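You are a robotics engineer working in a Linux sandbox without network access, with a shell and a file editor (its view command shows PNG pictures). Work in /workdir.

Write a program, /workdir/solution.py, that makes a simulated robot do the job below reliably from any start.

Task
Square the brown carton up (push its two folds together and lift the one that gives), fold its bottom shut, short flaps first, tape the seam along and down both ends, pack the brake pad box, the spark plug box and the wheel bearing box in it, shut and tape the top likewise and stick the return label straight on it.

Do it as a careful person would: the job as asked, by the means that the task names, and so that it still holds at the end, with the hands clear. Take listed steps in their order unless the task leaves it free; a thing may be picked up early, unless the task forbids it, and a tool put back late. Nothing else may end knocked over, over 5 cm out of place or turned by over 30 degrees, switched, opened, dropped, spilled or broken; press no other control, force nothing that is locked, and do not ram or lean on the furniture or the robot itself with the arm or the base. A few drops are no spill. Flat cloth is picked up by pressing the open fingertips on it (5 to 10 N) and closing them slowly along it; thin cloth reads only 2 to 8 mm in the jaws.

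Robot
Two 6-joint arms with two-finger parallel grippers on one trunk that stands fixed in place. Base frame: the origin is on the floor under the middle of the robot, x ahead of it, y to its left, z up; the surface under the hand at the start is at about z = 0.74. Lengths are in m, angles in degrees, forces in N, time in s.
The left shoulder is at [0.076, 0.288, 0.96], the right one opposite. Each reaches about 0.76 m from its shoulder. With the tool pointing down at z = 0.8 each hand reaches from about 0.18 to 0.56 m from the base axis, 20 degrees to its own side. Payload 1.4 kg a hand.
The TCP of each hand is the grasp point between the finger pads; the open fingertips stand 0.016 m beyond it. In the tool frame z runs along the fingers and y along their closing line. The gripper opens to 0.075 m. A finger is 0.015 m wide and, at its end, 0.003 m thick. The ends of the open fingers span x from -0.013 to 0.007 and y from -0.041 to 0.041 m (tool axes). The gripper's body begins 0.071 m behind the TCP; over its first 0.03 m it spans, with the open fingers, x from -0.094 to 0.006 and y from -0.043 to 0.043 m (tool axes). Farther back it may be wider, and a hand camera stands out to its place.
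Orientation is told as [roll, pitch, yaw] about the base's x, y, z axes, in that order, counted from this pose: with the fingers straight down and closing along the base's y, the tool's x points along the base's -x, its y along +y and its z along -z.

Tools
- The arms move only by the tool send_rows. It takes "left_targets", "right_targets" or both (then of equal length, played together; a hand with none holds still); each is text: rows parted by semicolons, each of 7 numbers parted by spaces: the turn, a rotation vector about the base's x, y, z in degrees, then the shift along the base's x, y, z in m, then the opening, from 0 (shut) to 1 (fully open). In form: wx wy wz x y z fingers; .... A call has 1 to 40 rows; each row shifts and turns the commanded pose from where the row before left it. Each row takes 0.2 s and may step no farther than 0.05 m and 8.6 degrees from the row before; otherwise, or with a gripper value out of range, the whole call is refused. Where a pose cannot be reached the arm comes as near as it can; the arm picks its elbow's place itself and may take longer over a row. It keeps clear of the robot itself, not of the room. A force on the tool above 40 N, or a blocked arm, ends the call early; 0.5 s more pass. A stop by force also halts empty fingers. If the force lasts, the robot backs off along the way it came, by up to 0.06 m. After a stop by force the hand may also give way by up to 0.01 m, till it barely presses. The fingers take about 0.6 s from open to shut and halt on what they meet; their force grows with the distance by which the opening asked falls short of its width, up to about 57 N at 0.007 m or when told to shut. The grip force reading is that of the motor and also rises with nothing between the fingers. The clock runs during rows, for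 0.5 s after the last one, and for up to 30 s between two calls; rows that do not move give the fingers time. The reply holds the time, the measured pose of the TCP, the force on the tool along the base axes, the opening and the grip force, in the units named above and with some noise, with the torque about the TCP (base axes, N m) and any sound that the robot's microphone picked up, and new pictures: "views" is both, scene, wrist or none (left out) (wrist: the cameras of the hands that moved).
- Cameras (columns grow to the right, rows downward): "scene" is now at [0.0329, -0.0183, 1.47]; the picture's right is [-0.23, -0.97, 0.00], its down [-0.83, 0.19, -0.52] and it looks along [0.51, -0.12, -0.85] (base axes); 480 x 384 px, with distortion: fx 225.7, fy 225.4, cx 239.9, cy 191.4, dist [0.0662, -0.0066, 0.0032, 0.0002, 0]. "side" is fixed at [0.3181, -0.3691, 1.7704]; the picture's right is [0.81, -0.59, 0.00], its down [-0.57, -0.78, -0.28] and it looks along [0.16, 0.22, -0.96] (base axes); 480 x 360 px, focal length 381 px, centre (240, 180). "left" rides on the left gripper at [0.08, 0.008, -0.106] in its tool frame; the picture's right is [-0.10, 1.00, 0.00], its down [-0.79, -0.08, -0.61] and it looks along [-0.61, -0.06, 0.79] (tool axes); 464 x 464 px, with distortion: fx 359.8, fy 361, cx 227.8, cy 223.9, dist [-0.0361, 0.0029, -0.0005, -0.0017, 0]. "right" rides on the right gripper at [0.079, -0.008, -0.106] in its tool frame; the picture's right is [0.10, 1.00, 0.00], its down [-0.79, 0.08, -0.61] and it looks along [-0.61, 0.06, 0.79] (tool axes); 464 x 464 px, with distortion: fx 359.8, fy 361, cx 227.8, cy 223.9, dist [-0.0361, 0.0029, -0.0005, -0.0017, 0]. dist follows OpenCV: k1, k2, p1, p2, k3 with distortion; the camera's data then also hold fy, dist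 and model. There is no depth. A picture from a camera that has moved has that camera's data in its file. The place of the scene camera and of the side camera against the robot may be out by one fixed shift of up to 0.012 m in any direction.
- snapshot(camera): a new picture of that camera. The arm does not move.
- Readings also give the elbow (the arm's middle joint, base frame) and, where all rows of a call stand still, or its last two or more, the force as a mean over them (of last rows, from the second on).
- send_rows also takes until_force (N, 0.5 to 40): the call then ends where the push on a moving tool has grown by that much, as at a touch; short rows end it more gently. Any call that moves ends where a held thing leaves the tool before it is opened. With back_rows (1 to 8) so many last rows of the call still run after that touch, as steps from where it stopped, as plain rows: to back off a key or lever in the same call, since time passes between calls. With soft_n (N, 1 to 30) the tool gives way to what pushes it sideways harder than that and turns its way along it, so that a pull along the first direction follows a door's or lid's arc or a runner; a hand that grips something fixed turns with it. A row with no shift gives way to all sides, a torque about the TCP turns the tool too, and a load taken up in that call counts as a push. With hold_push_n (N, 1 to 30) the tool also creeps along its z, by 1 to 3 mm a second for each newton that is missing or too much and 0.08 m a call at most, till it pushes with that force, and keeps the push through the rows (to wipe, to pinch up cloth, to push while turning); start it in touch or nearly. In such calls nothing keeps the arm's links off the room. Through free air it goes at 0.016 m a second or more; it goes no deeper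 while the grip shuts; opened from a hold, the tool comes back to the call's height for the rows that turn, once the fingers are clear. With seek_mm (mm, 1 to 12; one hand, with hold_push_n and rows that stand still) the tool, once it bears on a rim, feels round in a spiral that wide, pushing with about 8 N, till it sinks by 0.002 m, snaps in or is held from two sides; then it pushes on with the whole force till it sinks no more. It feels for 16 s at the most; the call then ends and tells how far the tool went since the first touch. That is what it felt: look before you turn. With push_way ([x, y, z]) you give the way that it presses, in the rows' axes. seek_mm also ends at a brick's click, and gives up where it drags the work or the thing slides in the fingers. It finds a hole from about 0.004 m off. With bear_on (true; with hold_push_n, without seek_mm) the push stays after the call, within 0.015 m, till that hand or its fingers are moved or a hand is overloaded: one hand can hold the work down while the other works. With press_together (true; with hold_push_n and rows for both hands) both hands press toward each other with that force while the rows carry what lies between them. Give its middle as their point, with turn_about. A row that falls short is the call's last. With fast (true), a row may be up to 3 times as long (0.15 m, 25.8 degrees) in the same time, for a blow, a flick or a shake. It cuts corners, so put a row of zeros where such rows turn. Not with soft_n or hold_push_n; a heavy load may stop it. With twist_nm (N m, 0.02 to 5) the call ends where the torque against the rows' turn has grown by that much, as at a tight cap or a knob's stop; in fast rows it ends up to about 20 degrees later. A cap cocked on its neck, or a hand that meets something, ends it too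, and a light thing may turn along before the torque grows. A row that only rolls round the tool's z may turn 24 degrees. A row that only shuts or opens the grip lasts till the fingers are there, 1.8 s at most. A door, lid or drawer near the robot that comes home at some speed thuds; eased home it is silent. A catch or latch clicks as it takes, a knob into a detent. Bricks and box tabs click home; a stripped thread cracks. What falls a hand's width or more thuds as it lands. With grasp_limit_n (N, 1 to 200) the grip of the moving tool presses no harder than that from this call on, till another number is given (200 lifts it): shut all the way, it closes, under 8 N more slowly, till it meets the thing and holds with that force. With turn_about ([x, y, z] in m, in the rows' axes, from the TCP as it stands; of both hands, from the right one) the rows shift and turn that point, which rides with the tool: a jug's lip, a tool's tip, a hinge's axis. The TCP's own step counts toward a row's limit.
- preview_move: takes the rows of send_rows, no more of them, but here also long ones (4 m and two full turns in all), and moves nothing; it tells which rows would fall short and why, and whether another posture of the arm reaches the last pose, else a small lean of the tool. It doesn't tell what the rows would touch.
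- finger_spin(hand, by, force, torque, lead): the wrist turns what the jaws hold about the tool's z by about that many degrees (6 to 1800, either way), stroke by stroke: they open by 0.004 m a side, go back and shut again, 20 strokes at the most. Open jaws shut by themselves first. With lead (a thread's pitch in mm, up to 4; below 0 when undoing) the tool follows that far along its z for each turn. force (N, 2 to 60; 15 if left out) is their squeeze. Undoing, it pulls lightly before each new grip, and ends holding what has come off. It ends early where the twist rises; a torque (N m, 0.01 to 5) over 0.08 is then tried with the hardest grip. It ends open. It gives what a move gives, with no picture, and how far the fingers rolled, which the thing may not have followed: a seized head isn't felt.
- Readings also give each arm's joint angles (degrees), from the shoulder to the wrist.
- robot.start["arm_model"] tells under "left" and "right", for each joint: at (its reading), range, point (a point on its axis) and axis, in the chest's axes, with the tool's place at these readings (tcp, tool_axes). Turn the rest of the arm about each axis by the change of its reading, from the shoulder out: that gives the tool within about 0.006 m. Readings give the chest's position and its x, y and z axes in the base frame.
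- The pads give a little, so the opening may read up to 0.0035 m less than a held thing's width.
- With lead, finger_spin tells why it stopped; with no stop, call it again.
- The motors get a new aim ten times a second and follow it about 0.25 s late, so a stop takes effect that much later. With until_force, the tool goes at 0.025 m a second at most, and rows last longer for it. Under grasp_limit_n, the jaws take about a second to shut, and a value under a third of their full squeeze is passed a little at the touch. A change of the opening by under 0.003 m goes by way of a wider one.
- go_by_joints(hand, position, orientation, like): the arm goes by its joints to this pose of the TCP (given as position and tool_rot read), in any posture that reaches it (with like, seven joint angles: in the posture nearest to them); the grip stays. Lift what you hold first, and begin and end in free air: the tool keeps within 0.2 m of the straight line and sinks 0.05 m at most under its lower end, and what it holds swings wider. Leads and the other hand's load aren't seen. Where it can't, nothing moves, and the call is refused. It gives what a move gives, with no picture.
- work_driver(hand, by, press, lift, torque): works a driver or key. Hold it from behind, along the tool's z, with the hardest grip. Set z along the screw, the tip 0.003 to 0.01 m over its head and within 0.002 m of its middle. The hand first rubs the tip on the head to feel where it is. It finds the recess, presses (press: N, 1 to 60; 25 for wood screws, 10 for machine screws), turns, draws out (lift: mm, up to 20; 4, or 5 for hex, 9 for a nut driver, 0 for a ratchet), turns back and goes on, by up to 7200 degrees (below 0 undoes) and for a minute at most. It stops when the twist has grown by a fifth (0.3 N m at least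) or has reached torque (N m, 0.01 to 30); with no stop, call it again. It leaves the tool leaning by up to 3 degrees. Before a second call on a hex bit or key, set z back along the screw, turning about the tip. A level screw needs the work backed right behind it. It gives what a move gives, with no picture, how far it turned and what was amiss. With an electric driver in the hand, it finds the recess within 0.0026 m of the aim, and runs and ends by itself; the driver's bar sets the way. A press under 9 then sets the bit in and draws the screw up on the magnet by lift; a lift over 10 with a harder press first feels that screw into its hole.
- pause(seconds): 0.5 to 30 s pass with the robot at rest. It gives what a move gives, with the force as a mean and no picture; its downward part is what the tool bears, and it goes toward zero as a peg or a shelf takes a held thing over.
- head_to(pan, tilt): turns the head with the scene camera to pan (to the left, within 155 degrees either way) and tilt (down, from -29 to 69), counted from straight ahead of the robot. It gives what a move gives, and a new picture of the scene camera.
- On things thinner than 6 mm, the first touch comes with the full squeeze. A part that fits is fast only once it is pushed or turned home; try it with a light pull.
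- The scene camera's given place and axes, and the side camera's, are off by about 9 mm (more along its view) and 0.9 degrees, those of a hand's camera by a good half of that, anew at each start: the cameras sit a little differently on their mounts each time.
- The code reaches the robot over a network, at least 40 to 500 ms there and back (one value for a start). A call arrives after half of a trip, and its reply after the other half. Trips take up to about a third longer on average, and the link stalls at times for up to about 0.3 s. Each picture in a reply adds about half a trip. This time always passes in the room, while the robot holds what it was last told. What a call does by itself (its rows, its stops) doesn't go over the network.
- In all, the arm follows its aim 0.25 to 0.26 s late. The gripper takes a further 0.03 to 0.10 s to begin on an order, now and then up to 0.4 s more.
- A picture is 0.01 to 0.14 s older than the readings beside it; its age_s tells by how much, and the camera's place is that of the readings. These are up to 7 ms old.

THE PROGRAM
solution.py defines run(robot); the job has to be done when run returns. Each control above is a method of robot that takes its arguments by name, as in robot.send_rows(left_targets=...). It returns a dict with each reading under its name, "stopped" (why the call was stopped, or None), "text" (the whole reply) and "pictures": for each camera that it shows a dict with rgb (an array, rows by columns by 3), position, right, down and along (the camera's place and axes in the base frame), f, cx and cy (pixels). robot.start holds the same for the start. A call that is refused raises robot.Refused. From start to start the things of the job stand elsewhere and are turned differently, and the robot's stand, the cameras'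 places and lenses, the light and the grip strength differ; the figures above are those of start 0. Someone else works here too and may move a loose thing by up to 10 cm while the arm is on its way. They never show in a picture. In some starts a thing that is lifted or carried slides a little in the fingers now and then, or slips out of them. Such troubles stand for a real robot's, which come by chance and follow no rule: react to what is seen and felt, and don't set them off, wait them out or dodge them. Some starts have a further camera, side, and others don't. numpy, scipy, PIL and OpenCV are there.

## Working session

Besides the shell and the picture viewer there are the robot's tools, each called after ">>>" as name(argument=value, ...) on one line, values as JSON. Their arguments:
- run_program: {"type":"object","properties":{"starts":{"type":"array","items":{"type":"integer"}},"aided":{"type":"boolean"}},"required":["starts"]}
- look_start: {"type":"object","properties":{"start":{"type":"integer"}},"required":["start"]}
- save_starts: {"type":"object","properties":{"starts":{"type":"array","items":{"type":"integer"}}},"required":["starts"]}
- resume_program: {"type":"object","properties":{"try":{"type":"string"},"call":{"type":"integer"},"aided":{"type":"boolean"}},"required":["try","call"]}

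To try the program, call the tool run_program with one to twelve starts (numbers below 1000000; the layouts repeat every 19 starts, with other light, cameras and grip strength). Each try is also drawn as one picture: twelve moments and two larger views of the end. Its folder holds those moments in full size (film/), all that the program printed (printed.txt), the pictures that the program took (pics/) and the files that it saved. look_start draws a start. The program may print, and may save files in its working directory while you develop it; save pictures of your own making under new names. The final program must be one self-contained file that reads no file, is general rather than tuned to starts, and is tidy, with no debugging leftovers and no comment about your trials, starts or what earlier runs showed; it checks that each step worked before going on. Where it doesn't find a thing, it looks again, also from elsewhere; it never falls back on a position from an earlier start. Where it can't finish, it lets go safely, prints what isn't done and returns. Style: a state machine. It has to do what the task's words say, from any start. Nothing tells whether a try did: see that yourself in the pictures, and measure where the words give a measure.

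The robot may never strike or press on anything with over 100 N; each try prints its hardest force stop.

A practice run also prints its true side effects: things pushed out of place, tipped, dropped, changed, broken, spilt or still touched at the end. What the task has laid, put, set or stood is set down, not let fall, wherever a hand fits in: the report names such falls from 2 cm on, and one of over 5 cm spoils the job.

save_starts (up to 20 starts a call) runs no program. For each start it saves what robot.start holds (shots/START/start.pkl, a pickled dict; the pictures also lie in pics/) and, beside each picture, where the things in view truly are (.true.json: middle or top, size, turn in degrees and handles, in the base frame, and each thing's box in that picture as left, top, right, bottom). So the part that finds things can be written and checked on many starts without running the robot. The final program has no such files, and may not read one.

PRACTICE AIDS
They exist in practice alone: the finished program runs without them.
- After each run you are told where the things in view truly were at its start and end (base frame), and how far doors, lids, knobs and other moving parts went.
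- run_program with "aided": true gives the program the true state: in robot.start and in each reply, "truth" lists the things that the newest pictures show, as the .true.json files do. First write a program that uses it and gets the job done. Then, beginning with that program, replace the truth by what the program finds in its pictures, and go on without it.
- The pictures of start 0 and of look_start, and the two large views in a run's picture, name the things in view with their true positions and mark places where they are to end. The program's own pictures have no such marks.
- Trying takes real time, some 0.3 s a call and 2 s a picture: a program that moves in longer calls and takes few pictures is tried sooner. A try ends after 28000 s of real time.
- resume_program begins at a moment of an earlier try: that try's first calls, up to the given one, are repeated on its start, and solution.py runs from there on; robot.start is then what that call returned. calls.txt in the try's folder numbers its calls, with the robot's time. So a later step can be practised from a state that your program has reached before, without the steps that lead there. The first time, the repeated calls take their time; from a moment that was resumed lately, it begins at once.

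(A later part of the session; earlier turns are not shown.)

```bash
cd /workdir; wc -l src/*.py; sed -n 1,420p src/e_job.py
```

```text
   225 src/a_geo.py
   289 src/b_body.py
   240 src/c_model.py
   371 src/d_eyes.py
   234 src/d_view.py
  1010 src/e_job.py
  2369 total


# ---------------------------------------------------------------- the job

PARKED = {h: (vec(0.17, 0.55 * SIDE[h], 1.02), tool(0, -15, 60 * SIDE[h])) for h in HANDS}
WORK_PLACES = {'short flaps': (-0.13, 84), 'long flaps': (-0.18, 64), 'turning': (-0.15, 90), 'packing': (-0.085, 92)}
TAPING_PLACES = np.array([(0.34, -0.21, 116), (0.37, -0.205, 120), (0.4, -0.185, 126), (0.43, -0.17, 131), (0.46, -0.15, 134)])
LABEL_LANE = -0.042
FLEX, PINNING, BOX_WEIGHT = 0.00033, 22.0, 2.0
PACKING_GRASP, BOX_GRASPS = (32, 0), [(lean, station) for station in (0, 0.45, -0.45) for lean in (20, 10, 32, 0, 42, -10, -20, -32)]
ENOUGH, MOST_VISITS, MOST_FAILURES = 0.4, 40, 6
RETRIES = {'square': 'straighten', 'stand_up': 'check_standing', 'tape': 'take_gun', 'tape_end': 'check_tape',
           'check_tape': 'take_gun', 'stick_label': 'take_label'}
BERTHS = {'spark': (-0.04, 0, -22), 'brake': (0.026, 0, 14), 'bearing': (0.015, 0.034, 8)}


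class Job:
    """The state machine. Each state is a method that returns the name of the next one."""

    def __init__(self, body, eyes):
        self.body, self.eyes = body, eyes
        self.things, self.gun, self.gun_home, self.work_x, self.places = {}, None, None, None, {}
        self.blank, self.carton, self.former, self.face, self.steady = None, None, None, 'bottom', {'stand'}
        self.grasp, self.gun_place, self.held, self.pinch, self.lag = None, None, None, None, np.zeros(6)
        self.failures, self.visits, self.interrupted = Counter(), Counter(), None

    # ------------------------------------------------------------ helpers

    def obstacles(self, without=()):
        """Blocks for all but the carton."""
        blocks = [block for name, block in self.things.items() if name not in without]
        if 'feeder' in self.things and 'label' not in without:
            blocks.append(standing(vec(*LABEL[:2] + 0.006, FEEDER[2]), label_on(self.things['feeder'])))
        return blocks + (gun_blocks(self.gun) if self.gun and 'gun' not in without else [])

    def bulk(self):
        """One block round the carton."""
        return self.carton.hull() if self.carton else blank_block(self.blank)

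    def everything(self, without=()):
        own = self.carton.blocks(hollow=True) if self.carton else [blank_block(self.blank)] if self.blank else []
        return self.obstacles(without) + own

    def room_at(self, spots, spheres):
        """For each spot, the least gap between the things on the table and these spheres when shifted there."""
        return np.min([distance_to(spots[:, None] + spheres[:, :3], block) - spheres[:, 3] for block in self.obstacles()], axis=(0, 2))

    def park(self):
        self.body.bring(PARKED, self.everything())
        self.body.settle()

    def see_all(self):
        eyes, view, ahead = self.eyes, self.eyes.look(), vec(0.5, -0.2, TABLE)
        eyes.find_table(view)
        self.things['stand'] = self.seek(eyes.stand, ahead, view)
        self.blank = self.seek(eyes.flat_blank, ahead, view)
        self.things['feeder'] = self.seek(eyes.feeder, ahead + 0.3 * Y, view)
        self.things.update({name: self.seek(partial(eyes.box, name=name), ahead + 0.3 * Y, view) for name in BOXES})
        self.gun = self.seek(eyes.gun, ahead - 0.35 * Y, view)

    def seek(self, find, near, view=None):
        """What find makes of the head's usual view or, failing that, of views by the hands and with the head turned."""
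        hands, failure = sorted(HANDS, key=lambda h: -SIDE[h] * (near[1] + 0.15)), None
        looks = [lambda: view or self.eyes.look(), *(partial(self.look_at, h, near * (1, 1, 0) + TABLE * Z, -Z, 0.4) for h in hands),
                 *(partial(self.eyes.look, gaze=gaze) for gaze in OTHER_GAZES)]
        for look in looks:
            try:
                return find(look())
            except (Unseen, NoWay) as trouble:
                failure = failure or trouble
            finally:
                self.park()
        raise failure

    def overview(self, handled=None):
        """A picture of the table without the arms, after which the loose things are known in their present places."""
        self.park()
        eyes, view = self.eyes, self.eyes.look(screens=self.carton.blocks() if self.carton else ())
        for name, block in self.things.items():
            if name == handled or name not in self.steady and eyes.has_left(view, [block._replace(half=0.9 * block.half)]):
                self.things[name] = self.seek(eyes.feeder if name == 'feeder' else partial(eyes.box, name=name), block.centre, view)
        if self.gun and (handled == 'gun' or eyes.has_left(view, gun_parts(self.gun, 0.046, 0.02))):
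            self.gun = self.seek(eyes.gun, self.gun[0], view)
        view.screens = [DECK, *self.obstacles()]
        return view

    def see_blank(self):
        self.blank = self.seek(partial(self.eyes.blank, guess=self.blank), self.bulk().centre, self.overview())
        return self.blank

    def see_carton(self):
        """Find the carton where it should be or, after it was carried, as it was before."""
        guesses = [carton for carton in (self.carton, self.former) if carton]
        self.carton, self.former = self.seek(partial(self.eyes.likeliest_carton, guesses=guesses), self.carton.centre, self.overview()), None
        return self.carton

    def approach(self, poses, watched=None):
        """Bring the hands up to the carton or another thing, and make sure that it has stayed in its place meanwhile."""
        self.body.bring(poses, self.everything())
        if self.eyes.has_left(self.eyes.look(), watched or ([self.carton.trunk()] if self.carton else blank_plates(self.blank))):
            raise Trouble('the thing that the hands came for has been moved')

    def drag(self, ways, axes, watched=None):
        """Press the fingertips on a thing and draw it along their ways, pulling the harder the more they lag."""
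        body, pull = self.body, {h: 0 * Z for h in ways}

        def pressing(k, force, height=0.0):
            return {h: (*body.bearing(h, ways[h][k] + height * Z, axes[h], pull[h] - force * Z), 0) for h in ways}

        self.approach(pressing(0, 0, 0.04), watched)
        body.track([pressing(0, 0, 0.025), pressing(0, 0, 0.015)], step=0.015)
        body.follow(pressing(0, 7), step=0.012)
        ways, last = {h: way + (body.tip(h) - way[0]) * (1, 1, 0) for h, way in ways.items()}, len(ways[min(ways)]) - 1
        for k in [*range(1, last), *[last] * 4]:
            body.follow(pressing(k, 7), step=0.015)
            misses = {h: (ways[h][k] - body.tip(h)) * (1, 1, 0) for h in ways}
            if k == last and max(map(np.linalg.norm, misses.values())) < 0.006:
                break
            pull = {h: np.clip(pull[h] + 70 * misses[h], -8, 8) for h in ways}
        ways, pull = {h: [ways[h][last] - misses[h]] for h in ways}, {h: 0 * Z for h in ways}
        body.follow(side_by_side([pressing(0, 4), pressing(0, 0, 0.05)]), step=0.02)

    def loosen(self, h, blocks, core, top, worth):
        """Draw a thing that a hand cannot grasp to where it can.

        The blocks cover the thing, the core lies within it, top is a spot on it, and worth rates each shift.
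        """
        others = [block for block in self.everything() if not any(np.array_equal(block.centre, own.centre) for own in blocks)]
        rim, plans = np.vstack([outline(block) * (1, 1, 0) + (TABLE + 0.005) * Z for block in blocks]), []

        def room(shift):
            return min(self.eyes.within_table(rim[::4] + shift).min(), *(distance_to(rim + shift, block).min() for block in others))

        for shift in [far * yawed(angle)[:, 0] for far in (0.025, 0.04, 0.06, 0.09, 0.12, 0.15) for angle in range(0, 360, 30)]:
            lack = min(room(k * shift) - min(room(0 * shift) + 0.01 * k, 0.01) for k in (0.2, 0.4, 0.6, 0.8, 1))
            plans.append((np.mean([min(worth(k * shift), 0.8) for k in (0.75, 1, 1.15)]) + 100 * min(lack, 0) - 3 * np.linalg.norm(shift), shift))
        shift = max(plans, key=lambda plan: plan[0])[1]
        print('   loosen', top.round(3), shift.round(3), max(plan[0] for plan in plans))  # DEV
        way = top + np.linspace(0, 1, 5 if np.linalg.norm(shift) < 0.1 else 9)[:, None] * (shift + 0.01 * unit(shift))
        options = leanings((15, 30, 45, 60), range(-150, 181, 30), (0, 45, -45, 90, -90))
        self.drag({h: way}, {h: self.best_axes(h, options, way[::2], others)}, core)

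    def look_at(self, h, target, way, *distances):
        """A view of a point by a hand's camera from one of these distances, as nearly along a way as the arm allows."""
        p, R, sight = map(np.concatenate, zip(*(self.eyes.aims(h, target[None], distance, self.everything()) for distance in distances)))
        for k in np.argsort(-sight @ unit(way))[:4]:
            with suppress(NoWay):
                self.body.bring({h: (p[k], R[k], 1.0)}, self.everything())
                return self.eyes.look(h)
        raise NoWay('the %s camera cannot be brought there' % h)

    def place(self, where):
        """The carton as near to a working place as the things on the table let it be."""
        x, y, toward = self.places[where]
        spots = np.array([vec(x + dx, y + dy, TABLE + 0.01) for dx in np.arange(-0.02, 0.04, 0.01) for dy in np.arange(-0.15, 0.04, 0.01)])
        half = vec(LENGTH / 2 + 0.01, WIDTH / 2 + (0.03 if toward < 100 else 0), 0)
        room = self.room_at(spots, np.c_[outline(Block(0 * Z, yawed(toward), half)), np.zeros(80)])
        spot = spots[np.argmax(np.minimum(room, 0.025) - 0.1 * np.linalg.norm(spots[:, :2] - (x, y), axis=1))]
        return self.carton.settled(*spot[:2], yawed(toward))

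    def is_at(self, where, reach, degrees):
        goal = self.place(where)
        return (np.linalg.norm((goal.centre - self.carton.centre)[:2]) < reach
                and abs(wrap(heading(self.carton.axes[:, 0]) - self.places[where][2])) < degrees)

    def best_axes(self, h, options, tips, blocks, opening=0):
        """The first of these tool axes that leaves about the most room with the fingertips at each of the tips."""
        R = np.repeat(options[:, None], len(tips), 1)
        worth = self.body.worth(h, behind(np.array(tips), R), R, [blocks] * len(tips), opening)
        return options[np.argmax(worth > worth.max() - 0.1)]

    def hover(self, h, poses, opening):
        """Bring a hand to the first of these poses that leaves about the most room."""
        worth = self.body.worth(h, *stacked([[pose] for pose in poses]), [self.everything()], opening, margin=0.01)
        self.body.bring({h: (*poses[np.argmax(worth > worth.max() - 0.1)], opening)}, self.everything())

    def clasp(self, h, way, frames, spot, openings):
        """The best way for a hand to bear on its end wall all along a way: its worth, tool axes in the frames', and opening.

        Two fingertips across the wall keep the carton from turning and shearing; shut fingers reach farther round.
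        """
        gaps, way, frames = [0.008] * len(way) + [0.035] * 2, [*way, way[0], way[-1]], np.array([*frames, frames[0], frames[-1]])
        tips, found = np.array([pose.at(*spot + SIDE[h] * (LENGTH / 2 + gap) * X) for pose, gap in zip(way, gaps)]), []
        for opening in openings:
            options, liking = [], []
            for slant in np.radians((25, 33, 41, 50) if opening else (36, 45, 55, 62, 68)):
                for around in np.radians(np.arange(0, 360, 10)):
                    lean = vec(0, math.cos(around), math.sin(around))
                    z = -SIDE[h] * X * math.cos(slant) - lean * math.sin(slant)
                    for flat in (np.cross(X, lean), np.cross(lean, X)):
                        options.append(np.column_stack([np.cross(flat, z), flat, z] if opening else [flat, np.cross(z, flat), z]))
                        liking.append(0.3 + 0.3 * abs(lean[2]) if opening else 0)
            R = frames @ np.array(options)[:, None]
            worth = self.body.worth(h, behind(tips, R), R, [self.obstacles() + pose.blocks() for pose in way], opening, margin=0.01)
            worth = np.minimum(worth, 0.8) + liking
            found.append((worth.max(), options[np.argmax(worth)], opening))
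        return max(found, key=lambda option: option[0])

    def carry(self, goal, squeeze=9.0):
        """Clasp the carton by its end walls and set it down at goal, or half way there if the hands have little room.

        To tip it, they clasp it near the side that has to come up, so that its weight swings it round, and roll it down.
        """
        body, start, plans = self.body, self.carton, []
        if abs(goal.axes[2] @ start.axes[2]) < 0.5:
            spot, openings = 0.05 * goal.axes[2] - 0.018 * Z, (0,)
            way = start.way_to(goal.propped(24), 6, 0.014) + [goal.propped(16), goal.propped(8), goal]
            ways = [(way, most, (90 - most) / 100) for most in (90, 75, 62, 52)]
        else:
            spot, openings, way = 0 * Z, (0.65, 0), start.way_to(goal, 7, 0.003)
            ways = [(way, 180, 0), (start.way_to(start.way_to(goal, 3, 0)[2], 5, 0.003), 180, 0.35)]
        for way, most, drawback in ways:
            swings = [turn_of(pose.axes @ start.axes.T) for pose in way]
            frames = [turn(swing * most / max(np.linalg.norm(swing), most)) @ start.axes for swing in swings]
            found = {h: self.clasp(h, way, frames, spot, openings) for h in HANDS}
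            plans.append((min(option[0] for option in found.values()) - drawback, way, frames, found))
            if plans[-1][0] + drawback > 0.7:
                break
        worth, way, frames, found = max(plans, key=lambda plan: plan[0])
        print('   clasp', [round(p[0], 2) for p in plans], [(found[h][1][:, 2].round(2), found[h][2]) for h in HANDS])  # DEV
        if worth < -0.6:
            raise NoWay('the hands have no room to clasp the carton')

        def holding(k, force=0.0, gap=0.0, weight=0.0, height=0.0):
            tips = {h: way[k].at(*spot + SIDE[h] * (LENGTH / 2 + 0.005 + gap) * X) + height * Z for h in HANDS}
            return {h: (*body.bearing(h, tips[h], frames[k] @ found[h][1], weight * Z - SIDE[h] * force * way[k].axes[:, 0]), found[h][2]) for h in HANDS}

        self.approach(holding(0, gap=0.03))
        body.track([holding(0, gap=0.02), holding(0, gap=0.012)], step=0.015)
        body.follow(holding(0, squeeze), step=0.012, swing=3, rest=1)
        self.former, self.carton = start, way[-1]
        body.follow(side_by_side([holding(k, squeeze, weight=1.0) for k in range(1, len(way) - 1)]), step=0.012, swing=4)
        body.follow(holding(-1, squeeze, height=-0.005), step=0.008, swing=3)
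        body.follow(side_by_side([holding(-1, height=-0.005), holding(-1, gap=0.03, height=-0.005)]), step=0.012, swing=3)

    def carry_by_flap(self, goal):
        """Take the empty carton to goal by a long flap, for a clasp would crush it while both ends are open.

        In a tipping, its low edge trails on the table and the flap bends, so that the hand need not turn as far.
        """
        body, tipping = self.body, self.carton.axes[2, 2] < 0.5
        if not tipping:
            aim = goal.moved(goal.centre + np.clip(goal.centre - self.carton.centre, -0.018, 0.018) * (1, 1, 0), goal.axes)
        else:
            trailing = goal.moved(goal.centre + (0.042 if goal.legs else 0.012) * goal.axes[:, 1] - 0.01 * Y, yawed(-7 * goal.legs) @ goal.axes)
            aim = trailing.propped(11)
        way = self.carton.way_to(aim, 6, 0.003)[1:-1]

        def pinching(pose, grip, share, depth=0.035, bent=True):
            h, i, slant, station, bend = grip
            radial, normal = pose.flap_axes(i, (bend + 7) * share - bend if tipping else 0)
            z = -SIDE[h] * pose.axes[:, 0] * math.sin(math.radians(slant)) - radial * math.cos(math.radians(slant))
            y = normal * SIDE[h] * (1 if i == 3 else -1)
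            R = np.column_stack([np.cross(y, z), y, z])
            reach = (FLAP - depth) * (radial if bent else pose.axes[:, 2])
            return behind(pose.hinge(i)[0] + SIDE[h] * station * pose.axes[:, 0] + reach, R), R

        plans = []
        for h in HANDS:
            grips = [(h, i, slant, station, bend) for bend in ((18, 28) if tipping else (0,)) for station in (0.02, 0.05, 0.075)
                     for i in ((3,) if tipping else (2, 3)) for slant in (30, 40, 20, 50, 0)]
            paths = [[pinching(way[0], grip, 0, -0.025, False)] + [pinching(pose, grip, k / 5) for k, pose in enumerate(way)] for grip in grips]
            scenes = [self.obstacles() + pose.blocks(without=(2, 3)) for pose in way[:1] + way]
            worth = body.worth(h, *stacked(paths), scenes, 0.7, [body.aim[OTHER[h]]] * len(scenes), 0.012)
            best = np.argmax(worth > worth.max() - 0.15)
            plans.append((worth[best] - grips[best][4] / 100, grips[best], paths[best]))
        worth, grip, path = max(plans, key=lambda plan: plan[0])
        print('   pinch', grip, round(worth, 2))  # DEV
        if worth < -0.3:
            raise NoWay('the hands have no room at the long flaps')
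        h = grip[0]
        self.approach({h: (*path[0], 0.9)})
        body.track([{h: pinching(way[0], grip, 0, depth, False)} for depth in (-0.01, 0.015, 0.035)], step=0.02)
        body.grip(h, 0, grasp_limit_n=30)
        if body.width(h) < 0.0008:
            raise Trouble('the hand missed the flap')
        self.former, self.carton = self.carton, goal
        body.follow({h: path[2:]}, step=0.02, swing=5)
        body.track([{h: (path[-1][0] - 0.006 * Z, path[-1][1])}] * 2, step=0.008)
        body.grip(h, 0.9, grasp_limit_n=200)
        R = path[-1][1]
        body.follow({h: [(behind(goal.hinge(grip[1])[0] + (FLAP - depth) * Z + SIDE[h] * grip[3] * goal.axes[:, 0], R), R) for depth in (0.025, -0.03)]}, step=0.012)

    def shift_carton(self, where, state):
        if self.face == 'bottom' and max(self.carton.flaps[:2]) < 80:
            self.carry_by_flap(self.place(where))
        else:
            self.carry(self.place(where))
        self.see_carton()
        return state

    # ------------------------------------------------------------ states: squaring

    def survey(self):
        """Look at the table, then show the flat carton to the hands' cameras so that the arms and all cameras agree."""
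        body, eyes = self.body, self.eyes
        self.park()
        self.see_all()
        views = []
        for h in HANDS:
            for pose in eyes.calibration_poses(h, self.blank, self.everything()):
                body.bring({h: pose}, self.everything())
                views.append(eyes.look(h, self.obstacles()))
            self.park()
        scene = eyes.look()
        if np.linalg.norm(eyes.flat_blank(scene).fold - self.blank.fold) > 0.006:
            raise Trouble('the flat carton was moved')
        eyes.calibrate(views, scene, self.blank)
        self.see_all()
        self.plan_places()
        return 'clear'

    def plan_places(self):
        """Choose where the carton is worked on: on the table, and with room for the tape gun before the leaflet's stand."""
        table, stand = self.eyes.table[:, 0], self.things['stand']
        edge = float(table[np.abs(table[:, 1]) < 0.7, 0].min())
        self.work_x = float(np.clip(edge + 0.12, 0.39, 0.43))
        while self.work_x > edge + 0.1 and distance_to(vec(self.work_x + 0.13, -0.25, 0.76), stand) < 0.04:
            self.work_x -= 0.01
        self.places = {name: (max(self.work_x - 0.03, 0.38) if name == 'packing' else self.work_x, *place) for name, place in WORK_PLACES.items()}
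        for x in np.arange(np.clip(edge + 0.135, 0.405, 0.45), 0.335, -0.005):
            place = self.places['taping'] = [float(np.interp(x, TAPING_PLACES[:, 0], column)) for column in TAPING_PLACES.T]
            hub, axes = self.gun_at(-0.17, -0.05, -20, Carton(vec(*place[:2], TABLE + HEIGHT / 2), yawed(place[2])))
            if (distance_to(hub + GUN_SPHERES[:, :3] @ axes.T, stand) - GUN_SPHERES[:, 3]).min() > 0.03:
                break

    def work_area(self, right=0.6, left=0.045):
        return Block(vec(self.work_x, (left - right) / 2, TABLE), np.eye(3), vec(0.14, (left + right) / 2, 0.19))

    def clear(self):
        """Set the tape gun farther to the right and the boxes farther to the left, if they lie in the way of the work."""
        if self.visits['clear'] > 9:
            return 'straighten'
        if min(distance_to(outline(block), self.work_area(0.48)).min() for block in gun_blocks(self.gun)) < 0:
            self.move_gun(self.gun_rest())
            self.see_gun()
            return 'clear'
        names = [name for name in BOXES if distance_to(outline(self.things[name]), self.work_area()).min() < 0]
        names = names or [name for name in BOXES if self.reach_for(name, [PACKING_GRASP], [self.work_area(left=0.02)])[0] < ENOUGH]
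        if not names:
            return 'straighten'
        self.free_box(max(names, key=lambda name: self.reach_for(name, BOX_GRASPS)[0]))
        return 'clear'

    def straighten(self):
        """Drag the flat carton under two fingertips until its folds lie left and right, with room for the hands."""
        body, blank = self.body, self.blank
        middle, error = blank_block(blank).centre, wrap(90 - heading(blank.axes[:, 0]))
        spots = np.array([vec(self.work_x + x, y, middle[2]) for x in np.arange(-0.03, 0.07, 0.01) for y in np.arange(-0.38, -0.13, 0.01)])

        def room(spots, swing, hands=()):
            axes, cover = yawed(swing) @ blank.axes, hand_spheres(0)
            spheres = [np.c_[outline(Block(0 * Z, axes, blank_block(blank).half)), np.zeros(80)]]
            for h in hands:
                R = axes @ yawed(-90) @ tool(-21 if h == 'left' else 8, -10, 0)
                spheres.append(np.c_[behind(0.225 * SIDE[h] * axes[:, 0], R) + cover[:, :3] @ R.T, cover[:, 3]])
            return self.room_at(spots, np.vstack(spheres))

        def rating(spots, swing):
            return np.minimum(room(spots, swing, HANDS), 0.02) - 0.12 * np.abs(spots - (self.work_x + 0.02, -0.2, middle[2])) @ (1, 0.4, 0)

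        ratings, present, plans = rating(spots, error), min(room(middle[None], 0)[0], 0.012), []
        if blank.angle > 12 or abs(error) < 8 and rating(middle[None], 0)[0] > ratings.max() - 0.009 - 0.002 * self.visits['straighten']:
            return 'square'
        for swing in np.clip(error, -32, 32) * vec(1, 0.5, 0):
            way = np.min([room(middle + k * (spots - middle), k * swing) - min(present + 0.02 * k, 0.012) for k in (0.1, 0.25, 0.5, 0.75, 1)], axis=0)
            merits = ratings + 4 * np.minimum(way, 0) + 0.002 * abs(swing)
            plans.append((merits.max(), swing, spots[np.argmax(merits)]))
        _, swing, goal = max(plans, key=lambda plan: plan[0])
        print('   drag', middle[:2].round(3), round(error), '->', goal[:2].round(3), round(swing), round(_, 3))  # DEV

        ways = {h: np.array([vec(*(middle + k * (goal - middle))[:2], TABLE + 0.01) + yawed(swing * (k - 0.5)) @ (0.1 * SIDE[h] * Y)
                             for k in np.linspace(0, 1, 7)]) for h in HANDS}
        options = {h: leanings((25, 35, 48), 10 - SIDE[h] * vec(50, 25, 75), (0, 45, -45, 90, -90)) for h in HANDS}
        self.drag(ways, {h: self.best_axes(h, options[h], ways[h][::3], self.obstacles()) for h in HANDS})
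        self.blank = Blank(goal + yawed(swing) @ (blank.fold - middle), yawed(swing) @ blank.axes, blank.angle)
        self.see_blank()
        return 'straighten'

    def square(self):
        """Push the folds together, lift the right one, and bend the walls past square so that they spring back to it."""
        body, blank = self.body, self.blank
        frame, fold, first = blank.axes @ yawed(-90), blank.fold, blank.angle if blank.angle > 12 else 0
        squeeze = min(24 + 2 * self.failures['square'], 29)

        def holding(angle, push, gap=0.0, height=0.0, down=0.0, slid=0.0):
            a, radius = math.radians(angle), np.interp(angle, [0, 25, 60, 100], [0.171, 0.168, 0.158, 0.148])
            origin, floating, gap = fold - slid * blank.axes[:, 0], height > 0 or slid > 0, gap - FLEX * push
            chord = vec(0, LENGTH + WIDTH * math.cos(a), -WIDTH * math.sin(a))
            right = origin + frame @ vec(0, -LENGTH - radius * math.cos(a) - gap, radius * math.sin(a) + height - 0.004)
            left = origin + frame @ vec(0, 0.004 + gap, height + (0.012 if slid else -0.002))
            force = push * unit(chord) * (1, 1, angle > 24) - down * Z
            roll = np.interp(angle, [65, 95, 120], [21, 42, 60]), np.interp(angle, [12, 30, 80], [6, 14, 28])
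            return {'left': (*body.bearing('left', left, frame @ tool(-roll[0], -10, 0), frame @ vec(0, -0.95 * force[1], -(4 + down) * (not floating))), 0),
                    'right': (*body.bearing('right', right, frame @ tool(roll[1], -10, 0), frame @ force), 0)}

        def span():
            return np.linalg.norm(body.tip('left') - body.tip('right')) + FLEX * (body.force('left') - body.force('right')) @ blank.axes[:, 0]

        self.approach(holding(first, 0, 0.018, 0.05))
        body.follow(holding(first, 0, 0.018, down=2), step=0.01)
        fold = fold + blank.axes[:, 0] * ((body.tip('left') - fold) @ blank.axes[:, 0] - 0.004)
        body.follow({'right': [holding(first, push, down=1)['right'] for push in (0, 5)]}, step=0.008, swing=3)
        if not first:
            body.follow(holding(0, 11, down=2), step=0.008, swing=3)
            if span() < LENGTH + WIDTH - 0.02:
                raise Trouble('a fingertip slid over its fold')
            body.follow(holding(0, squeeze, down=1), step=0.008, swing=3, rest=1)
            flat = span()
            lifting = ((6, squeeze), (12, squeeze), (18, squeeze - 3), (24, 17), (30, 14))
            body.follow(side_by_side([holding(*way) for way in lifting]), step=0.006, swing=3, rest=1)
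            if span() > flat - 0.005:
                body.follow(side_by_side([holding(*way) for way in ((18, 12), (8, 9), (3, 3), (2, 0, 0.015))]), step=0.012, swing=3)
                raise Trouble('the fold does not give')
        pushes = {18: 18, 24: 16, 30: 14, 37: 11, 45: 9, 55: 7, 68: 5}
        body.follow(side_by_side([holding(angle, push) for angle, push in pushes.items() if angle > min(first or 30, 60)]), step=0.007, swing=3)
        way = [holding(68, 4.5, slid=slid) for slid in (0.001, 0.06, 0.12)]
        way += [holding(angle, 3, slid=0.12) for angle in (80, 90, 100, 110, 120)]
        body.follow(side_by_side(way), step=0.008, swing=3)
        fold, hinge = (fold - (0.12 + k) * blank.axes[:, 0] for k in (0, LENGTH))
```

```bash
cd /workdir; sed -n 420,760p src/e_job.py
```

```text
        fold, hinge = (fold - (0.12 + k) * blank.axes[:, 0] for k in (0, LENGTH))
        body.shift({'left': 0.13 * blank.axes[:, 0] + 0.07 * Z}, step=0.015)

        def bending(angle, force):
            a = math.radians(angle)
            tip = hinge + frame @ vec(0, 0.025, 0) + frame @ vec(0, -math.cos(a), math.sin(a)) * 0.14
            return body.bearing('right', tip, frame @ tool(25, -10, 0), frame @ vec(0, 0.3, -1) * force)

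        body.follow({'right': [bending(125, 1), bending(135, 4), bending(140, 8)]}, step=0.008, swing=3, rest=8)
        body.follow({'right': [bending(angle, 0) for angle in (130, 115, 100, 85, 70)]}, step=0.012, swing=3)
        self.blank = Blank(fold + 0.03 * blank.axes[:, 0], blank.axes, 86)
        return 'check_square'

    def check_square(self):
        return 'stand_up' if abs(self.see_blank().angle - 90) < 14 else 'straighten'

    def stand_up(self):
        blank = self.blank
        middle = blank_block(blank).centre
        self.carton = Carton(middle, blank.axes @ turn(-90 * X)).settled(*middle[:2], blank.axes @ turn(-90 * X))
        self.carry_by_flap(self.place('short flaps'))
        return 'check_standing'

    def check_standing(self):
        with suppress(Unseen):
            if self.see_carton().axes[2, 2] > 0.5:
                return 'fold_short'
        self.carton = self.former = None
        return 'check_square'

    # ------------------------------------------------------------ states: shutting

    def fold_short(self):
        """Fold the short flaps in, and on past level where there is room, so that they stay down."""
        if not self.is_at('short flaps', 0.03, 8):
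            return self.shift_carton('short flaps', 'fold_short')
        body, carton = self.body, self.carton
        first, last = carton.flaps[:2], (175, 175 if self.face == 'bottom' else 108)

        def folding(angle, force=0.0, gap=0.0, back=False):
            poses = {}
            for i, h in enumerate(HANDS):
                a = np.clip(angle, 0.59 * (last[i] - 12) - 5 if back else first[i], last[i])
                R = turn(-carton.axes[:, 0] * np.interp(a, [20, 70, 120, 170], [10, 3, 3, 10]))
                R = R @ carton.end_on(i, np.interp(a, [60, 110, 160, 175], [45, 35, 14, 4]))
                normal = carton.flap_axes(i, a)[1]
                tip = carton.touching(i, a, R, np.interp(a, [60, 140], [0.058, 0.05]), -0.008) + gap * normal
                poses[h] = (*body.bearing(h, tip, R, -force * normal), 0.6)
            return poses

        self.approach(folding(0, gap=0.025))
        body.track([folding(0, gap=0.012), folding(0, gap=0.004)], step=0.012)
        for angles in ((10, 21, 32), range(43, 100, 11), range(109, 181, 11)):
            body.follow(side_by_side([folding(a, np.interp(a, [0, 30, 150], [2, 4.5, 6])) for a in angles]), step=0.012, swing=4, rest=1)
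            if body.lags(folding(angles[-1]), 0.022):
                body.follow(folding(0, gap=0.025), step=0.015)
                raise Trouble('a short flap does not go in')
        body.follow(side_by_side([folding(a, back=True) for a in (165, 145, 120, 95, 70, 50)] + [folding(50, gap=0.03, back=True)]), step=0.015)
        carton.flaps[:2] = [0.59 * (a - 12) for a in last]
        flaps = self.see_carton().flaps
        return 'fold_long' if flaps[0] > 75 and flaps[1] > 42 else 'fold_short'

    def fold_long(self):
        """Fold the near flap with the left hand, then the far one with the right.

        Meanwhile the other hand keeps a flap down with one finger and backs the wall with the other.
        """
        if not self.is_at('long flaps', 0.03, 8):
            return self.shift_carton('long flaps', 'fold_long')
        body, carton = self.body, self.carton
        along, across = carton.axes.T[:2]
        job = {'left': (2, turn(-25 * along) @ carton.end_on(0, 30), -0.012, 1), 'right': (3, leaning(heading(along) + 10, 48, -20), -0.04, 0)}

        def on_flap(h, angle, force=0 * Z, gap=0.0):
            i, R, station, opening = job[h]
            finger = carton.touching(i, angle, R, 0.066, station) + gap * carton.flap_axes(i, angle)[1]
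            return (*body.arms[h].pushing(behind(finger - 0.0375 * opening * R[:, 1], R), R, [(finger, force)]), opening)

        def straddling(height, force=0 * Z, gap=0.0, back=0.0):
            tip = carton.at(-0.085 - back, 0.03 - (WIDTH + CARD) / 2 - gap, HEIGHT / 2 - 0.004 + height)
            return (*body.bearing('right', tip, carton.end_on(1, 57), force), 0.8)

        def fold(h, brace, skew):
            angles, force, goal = np.arange(-20, 111, 2.0), 7.0, 0
            arc = np.array([on_flap(h, a)[0] for a in angles])
            for _ in range(14):
                k = np.argmin(np.linalg.norm(arc - body.pose(h)[0], axis=1))
                slid = max((arc[k] - body.pose(h)[0]) @ carton.flap_axes(job[h][0], angles[k])[0] - 0.005, 0)
                reached = angles[k] - 1000 * slid
                if reached > 84:
                    return
                if slid > 0.03:
                    break
                force = np.clip(force + 0.12 * (goal - reached), 2, 14)
                goal = min(92, max(goal, reached + 18))
                radial, normal = carton.flap_axes(job[h][0], goal - 8)
                push = -force * normal + (250 * slid - 2) * radial
                push += skew * (push @ across) * along
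                body.follow({h: on_flap(h, goal, push), OTHER[h]: brace(-push * (1, 1, 0))}, step=0.015)
            raise Trouble('a long flap does not go down')

        self.approach({'right': straddling(0.04, gap=0.026, back=0.07), 'left': on_flap('left', carton.flaps[2], gap=0.025)})
        body.track([{'right': straddling(0.04, gap=0.026, back=back)} for back in (0.055, 0.03)], step=0.015)
        body.follow({'right': [straddling(0.025, -2 * Z, 0.02, 0.005), straddling(0, -5 * Z, 0.012), straddling(0, -5 * Z)],
                     'left': on_flap('left', carton.flaps[2])}, step=0.012)
        fold('left', lambda force: straddling(0, force - 5 * Z), 0.4)
        body.follow({'left': on_flap('left', 90, -11 * Z - 3 * across), 'right': straddling(0, gap=0.02)}, step=0.015)
        body.follow({'right': straddling(0.04, gap=0.026, back=0.075)}, step=0.02)
        carton.flaps[:3] = 92, 92, 90
        body.bring({'right': on_flap('right', carton.flaps[3], gap=0.025)}, self.everything())
        body.follow({'right': on_flap('right', carton.flaps[3])}, step=0.012)
        fold('right', lambda force: on_flap('left', 90, force - 12 * Z), 0)
        body.follow({h: [on_flap(h, a) for a in (90, 70, 46)] + [on_flap(h, 46, gap=0.025)] for h in HANDS}, step=0.015)
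        carton.flaps[2:] = 48, 48
        self.see_carton()
        return 'take_gun'

    # ------------------------------------------------------------ states: taping

    def gun_holding(self, gun, force=0 * Z):
        """The command under which the gun in the right hand is at this pose and its roller exerts that force."""
        return self.body.upheld('right', compose(gun, self.grasp), [(gun[0] + gun[1] @ ROLLER, force)])

    def grasp_worth(self, guns, grasp):
        """For each list of gun poses, how well the right hand can have this grasp at all of them."""
        p, R = stacked([[compose((gun[0] + height * Z, gun[1]), grasp) for gun in way for height in (0, 0.06)] for way in guns])
        return self.body.worth('right', p, R, [self.obstacles(without=['gun']) + [self.bulk()]] * p.shape[1], 0.75, margin=0.01)

    def pick_gun(self, grasp):
        body = self.body
        p, R = compose(self.gun, grasp)
        self.hover('right', [(p + 0.08 * Z + offset * R[:, 0], R) for offset in (0.02, 0)], 0.75)
        self.gun = self.eyes.gun_close_by(self.eyes.look('right'), self.gun)
        self.gun_home = self.gun_home or self.gun
        body.descend('right', compose(self.gun, grasp))
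        body.grip('right', 0, grasp_limit_n=200, rest=1)
        if not 0.012 < body.width('right') < 0.035:
            raise Trouble('the hand missed the handle of the tape gun')
        self.grasp, self.gun_place, self.gun = grasp, self.gun, None
        body.hold('right', grasp, GUN_SPHERES, GUN_WEIGHT)
        body.follow({'right': [self.gun_holding((self.gun_place[0] + height * Z, self.gun_place[1])) for height in (0.0, 0.04)]}, step=0.015)

    def check_grasp(self):
        self.grasp = self.eyes.gun_in_hand(self.eyes.look('right'), self.grasp)
        self.body.hold('right', self.grasp, GUN_SPHERES, GUN_WEIGHT)

    def put_gun(self, gun):
        body = self.body
        body.travel('right', compose((gun[0] + 0.04 * Z, gun[1]), self.grasp), self.everything())
        with suppress(Unseen):
            self.check_grasp()
        body.follow({'right': [self.gun_holding((gun[0] + 0.01 * Z, gun[1])), compose((gun[0] - 0.004 * Z, gun[1]), self.grasp)]}, step=0.01)
        body.grip('right', 0.75)
        body.forget_load('right')
        self.grasp, self.gun = None, gun
        body.shift({'right': -0.07 * body.aim['right'][1][:, 2]}, step=0.015)

    def see_gun(self):
        self.overview('gun')
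        return self.gun

    def move_gun(self, goal):
        """Take the gun to goal or, where it lies amiss after a fall, make it fit to be taken."""
        gun, grasps = self.gun, [gun_grasp(pitch, backward) for backward in (False, True) for pitch in (20, 30, 10, 40)]

        def worth(shift):
            return max(self.grasp_worth([[(gun[0] + shift, gun[1])]], grasp)[0] for grasp in grasps)

        if gun_roll(gun):
            self.right_gun()
        elif worth(0) < ENOUGH:
            self.loosen('right', gun_blocks(gun), gun_parts(gun, 0.046, 0.02), gun[0] + 0.026 * Z, worth)
        else:
            self.pick_gun(max(grasps, key=lambda grasp: min(self.grasp_worth([[gun, goal]], grasp)[0], 0.8)))
            self.put_gun(goal)

    def right_gun(self):
        """Roll a gun that stands on its edge or lies on the wrong side so far that it settles a quarter turn farther on."""
        roll = gun_roll(self.gun)
        axes = turn((99 if roll == 180 else -0.36 * roll) * X)
        guns, room = self.gun_places(TABLE + (GUN_SPHERES[:, 3] - GUN_SPHERES[:, :3] @ axes[2]).max(), [yawed(toward) @ axes for toward in range(0, 360, 20)])
        plans = []
        for grasp in [gun_grasp(pitch, backward, roll) for backward in (False, True) for pitch in (20, 35, 50)]:
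            worth = np.minimum(np.minimum(self.grasp_worth([[gun] for gun in guns], grasp), room), self.grasp_worth([[self.gun]], grasp)[0])
            worth -= [np.linalg.norm(gun[0] - self.gun[0]) for gun in guns]
            plans.append((worth.max(), grasp, guns[np.argmax(worth)]))
        worth, grasp, goal = max(plans, key=lambda plan: plan[0])
        print('   right', roll, [round(plan[0], 2) for plan in plans], goal[0].round(2), heading(goal[1][:, 0]))  # DEV
        if worth < -0.5:
            raise NoWay('the hand has no room to turn the tape gun over')
        self.pick_gun(grasp)
        self.put_gun(goal)

    def gun_places(self, height, attitudes):
        """Poses of the gun beside the work, and for each how much room it has there, from 1 for ample to 0 for none."""
        bulk = self.bulk()
        blocks = [self.things['stand'], self.work_area(0.47), bulk._replace(half=bulk.half + 0.03 * np.abs(bulk.axes[2]))]
        guns = [(vec(x, y, height), axes) for axes in attitudes for x in np.arange(0.3, 0.6, 0.03) for y in np.arange(-0.75, -0.45, 0.025)]
        spots = np.array([np.vstack([outline(block)[::2] for block in gun_blocks(gun)]) for gun in guns])
        room = [self.eyes.within_table([gun[0] for gun in guns]) - 0.06, *(distance_to(spots, block).min(1) for block in blocks)]
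        return guns, np.minimum(np.min(room, axis=0) / 0.025, 1)

    def gun_rest(self):
        """A place beside the work, and near its own, where the gun lies so that the hand can take it both ways round."""
        home = self.gun_home or self.gun
        guns, room = self.gun_places(home[0][2], [yawed(toward) for toward in range(35, 80, 8)])
        ways = [[gun, nudged(gun, (0.007, -0.01, 0))] for gun in guns]
        worth = np.min([room, *(self.grasp_worth(ways, gun_grasp(20, backward)) for backward in (True, False))], axis=0)
        worth -= [1.5 * np.linalg.norm(gun[0] - home[0]) for gun in guns]
        print('   rest', guns[np.argmax(worth)][0].round(2), heading(guns[np.argmax(worth)][1][:, 0]), worth.max().round(2))  # DEV
        return guns[np.argmax(worth)]

    def take_gun(self):
        """Taping needs the hand's camera on the side of the gun's head; the wrist reaches that only once the gun is turned."""
        if min(self.carton.flaps[2:]) < 35:
            return 'fold_long'
        if not self.is_at('taping', 0.025, 5):
            return self.shift_carton('taping', 'take_gun')
        gun = self.see_gun()
        if gun_roll(gun) or self.grasp_worth([[gun]], gun_grasp(20, True))[0] < ENOUGH:
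            self.move_gun(self.gun_rest())
            return 'take_gun'
        self.pick_gun(gun_grasp(20, True))
        return 'tape'

    def gun_at(self, station, height, lean, carton=None):
        """The gun with its roller over that station of the seam, at a height above the flaps."""
        carton = carton or self.carton
        return gun_rolling(carton.at(station, 0, TOP + height), carton.axes[:, 0], lean)

    def roll(self, station, height, lean, force=0 * Z, times=1):
        """Move the roller toward a place, learning what the arm lags behind. Returns its station and height."""
        body, arm, gun = self.body, self.body.arms['right'], self.gun_at(station, height, lean)
        for _ in range(times):
            body.follow({'right': arm.chain(arm.angles(*self.gun_holding(gun, force))[0] + self.lag)[:2]}, step=0.012, swing=4)
            held = compose(body.pose('right'), invert(self.grasp))
            roller = held[0] + held[1] @ ROLLER
            miss = gun[0] + gun[1] @ ROLLER - roller
            give = unit(force) * (miss @ unit(force)) if force.any() else 0
            error = arm.angles(*compose((gun[0] - give, gun[1]), self.grasp))[0] - arm.angles(*body.pose('right'))[0]
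            self.lag = self.lag + 0.6 * error * min(1, 0.012 / np.linalg.norm(miss - give + 1e-9))
            if np.linalg.norm(miss - give) < 0.005:
                break
        return (self.carton.axes.T @ (roller - self.carton.at(0, 0, TOP)))[[0, 2]]

    def roll_on_wall(self, station, heights, lean):
        """Roll over an end wall, and once more and harder unless the tape is heard to come off the roll. Returns the push."""
        inward, rips = -np.sign(station) * self.carton.axes[:, 0], self.body.sounds['rip']
        for push in (6.5 * inward, 9 * inward):
            for share, height in [(0.3, heights[0]), (0.65, heights[0])] + [(1, height) for height in heights]:
                if abs(self.roll(station, height, lean, share * push)[0]) < abs(station) - 0.022:
                    raise Trouble('the carton gives way to the roller')
            if self.body.sounds['rip'] > rips:
                return push
            self.roll(1.08 * station, heights[0], lean, times=4)
        raise Trouble('no tape comes off the roll')

    def tape(self):
        """Roll up the right end wall and along half the seam, while the left hand holds both long flaps down."""
        body, carton = self.body, self.carton

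        def on_seam(height, force, opening=0.5, back=0.0):
            return (*body.bearing('left', carton.at(0.08 + back, 0, TOP + height), carton.end_on(0, 43), -force * Z), opening)

        self.approach({'right': compose(self.gun_at(-0.175, -0.045, -20), self.grasp), 'left': on_seam(0.08, 0, 1)})
        raised = min(carton.flaps[2:]) < 75
        body.follow({'left': [on_seam(0.045, 4 * raised, 1), on_seam(0.02, 9 * raised, 1), on_seam(0.005, 13 * raised, 0.8), on_seam(0, 15)]}, step=0.012)
        self.lag = np.zeros(6)
        self.check_grasp()
        self.roll(-0.165, -0.045, -20, times=5)
        self.roll(-0.15, -0.045, -20, times=2)
        push = self.roll_on_wall(-0.136, (-0.045, -0.036, -0.027, -0.018), -20)
        self.roll(-0.138, -0.01, -18, 0.3 * push)
        for way in ((-0.142, 0.008, -10), (-0.137, 0.018, 0), (-0.127, 0.022, 8), (-0.112, 0.02, 15)):
            self.roll(*way)
        self.check_grasp()
        for station in np.arange(-0.105, -0.02, 0.018):
            self.roll(station, ROLLER_RADIUS, 16, -7 * Z)
        carton.flaps = [90] * 4
        body.follow({'left': on_seam(0.03, 0, back=0.04)}, step=0.02)
        return 'tape_end'

    def pin(self, carton, grasp):
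        """How the left hand best pins the carton down beside the seam while the gun passes: worth, fingertips and tool axes."""
        body, arm = self.body, self.body.arms['left']
        R = np.tile(leanings(range(20, 71, 10), range(-150, -59, 15), (0, 45, -45, 90, -90)), (3, 1, 1))
        tips = np.repeat([carton.at(station, -0.06, TOP) for station in (0.02, 0.055, 0.082)], len(R) // 3, 0)
        p = behind(tips, R)
        q, share = arm.yielding(p, R, [(tips, -PINNING * Z)])
        worth = 2 * body.worth('left', p[:, None], R[:, None], [self.obstacles() + [carton.trunk()]], 0, margin=0.01)
        worth = np.min([worth, share, arm.room(p, R) / 11, arm.room(*arm.chain(q)[:2]) / 8], axis=0)
        for way in ((0.03, 0.01, 32), (0.1, 0.01, 48), (0.148, 0, 60), (0.136, -0.052, 60)):
            other = compose(self.gun_at(*way, carton), grasp)
            gaps = [body.gaps('left', angles, [], 0, other)[0] for angles in (arm.angles(p, R)[0], q)]
            worth = np.min([worth, gaps[0][:, 14:].min(1) / 0.015, gaps[0][:, 38:].min(1) / 0.045, gaps[1][:, 38:].min(1) / 0.045], axis=0)
        k = np.argmax(worth - 0.5 * np.abs((tips - carton.centre) @ carton.axes[:, 0] - 0.06))
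        print('   pin', worth[k].round(2), share[k].round(2), (carton.axes.T @ (tips[k] - carton.centre)).round(2), Rotation.from_matrix(R[k] @ DOWN).as_euler('ZYZ', degrees=True).round())  # DEV
        return worth[k], tips[k], R[k]

    def tape_end(self):
        """Roll on along the seam and down the left end wall, and tip the gun there till it cuts the tape."""
        body = self.body
        _, tip, R = self.pin(self.carton, self.grasp)
        body.bring({'left': (behind(tip + 0.03 * Z, R), R, 0)}, self.everything())
        body.track([{'left': (behind(tip + 0.015 * Z, R), R)}] * 2, step=0.015)
        body.follow({'left': [body.bearing('left', tip, R, -force * Z) for force in (6, 14, PINNING)]}, step=0.015)
        self.check_grasp()
        for station, lean in ((-0.012, 22), (0.01, 28), (0.035, 32), (0.06, 36), (0.08, 42), (0.095, 46), (0.106, 50)):
            rise = self.roll(station, ROLLER_RADIUS, lean, -7 * Z)[1] - ROLLER_RADIUS
        for station, height, lean in ((0.12, 0.014, 53), (0.135, 0.014, 57), (0.147, 0.004, 60)):
            self.roll(station, rise + height, lean)
        self.check_grasp()
        self.roll(0.147, rise - 0.018, 60, times=6)
        push = self.roll_on_wall(0.136, rise - vec(0.018, 0.027, 0.036, 0.045, 0.052), 60)
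        snaps = body.sounds['snap']
        for lean, share in ((52, 1), (43, 0.8), (34, 0.6)):
            self.roll(0.136, rise - 0.052, lean, share * push)
            if body.sounds['snap'] > snaps:
                break
        for way in ((0.15, -0.052, lean - 3), (0.165, -0.05, min(lean - 5, 35)), (0.185, -0.04, 27)):
            self.roll(*way)
        body.follow({'left': (behind(tip + 0.05 * Z, R), R)}, step=0.02)
        body.bring({'left': PARKED['left']}, self.everything())
        self.put_gun(self.gun_place)
        return 'check_tape'

    def check_tape(self):
        """The tape has to lie on both long flaps and on both end walls."""
        carton, top = self.see_carton(), HEIGHT / 2 + CARD
        shares = [self.eyes.taped(self.eyes.look(), carton, carton.seam())]
        for h in HANDS:
            wall = np.array([carton.at(SIDE[h] * (LENGTH / 2 + CARD), y, top - z) for z in (0.012, 0.018, 0.024, 0.03) for y in (-0.008, 0, 0.008)])
            shares.append(self.eyes.taped(self.look_at(h, wall.mean(0), -SIDE[h] * carton.axes[:, 0] - 0.5 * Z, 0.22, 0.26, 0.3), carton, wall))
        print('   tape', np.round(shares, 2))  # DEV
        if min(shares) < 0.7:
            raise Trouble('the tape does not lie all along the seam and down both ends')
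        return 'turn_over' if self.face == 'bottom' else 'take_label'

    # ------------------------------------------------------------ states: turning over and packing

    def turn_over(self):
```

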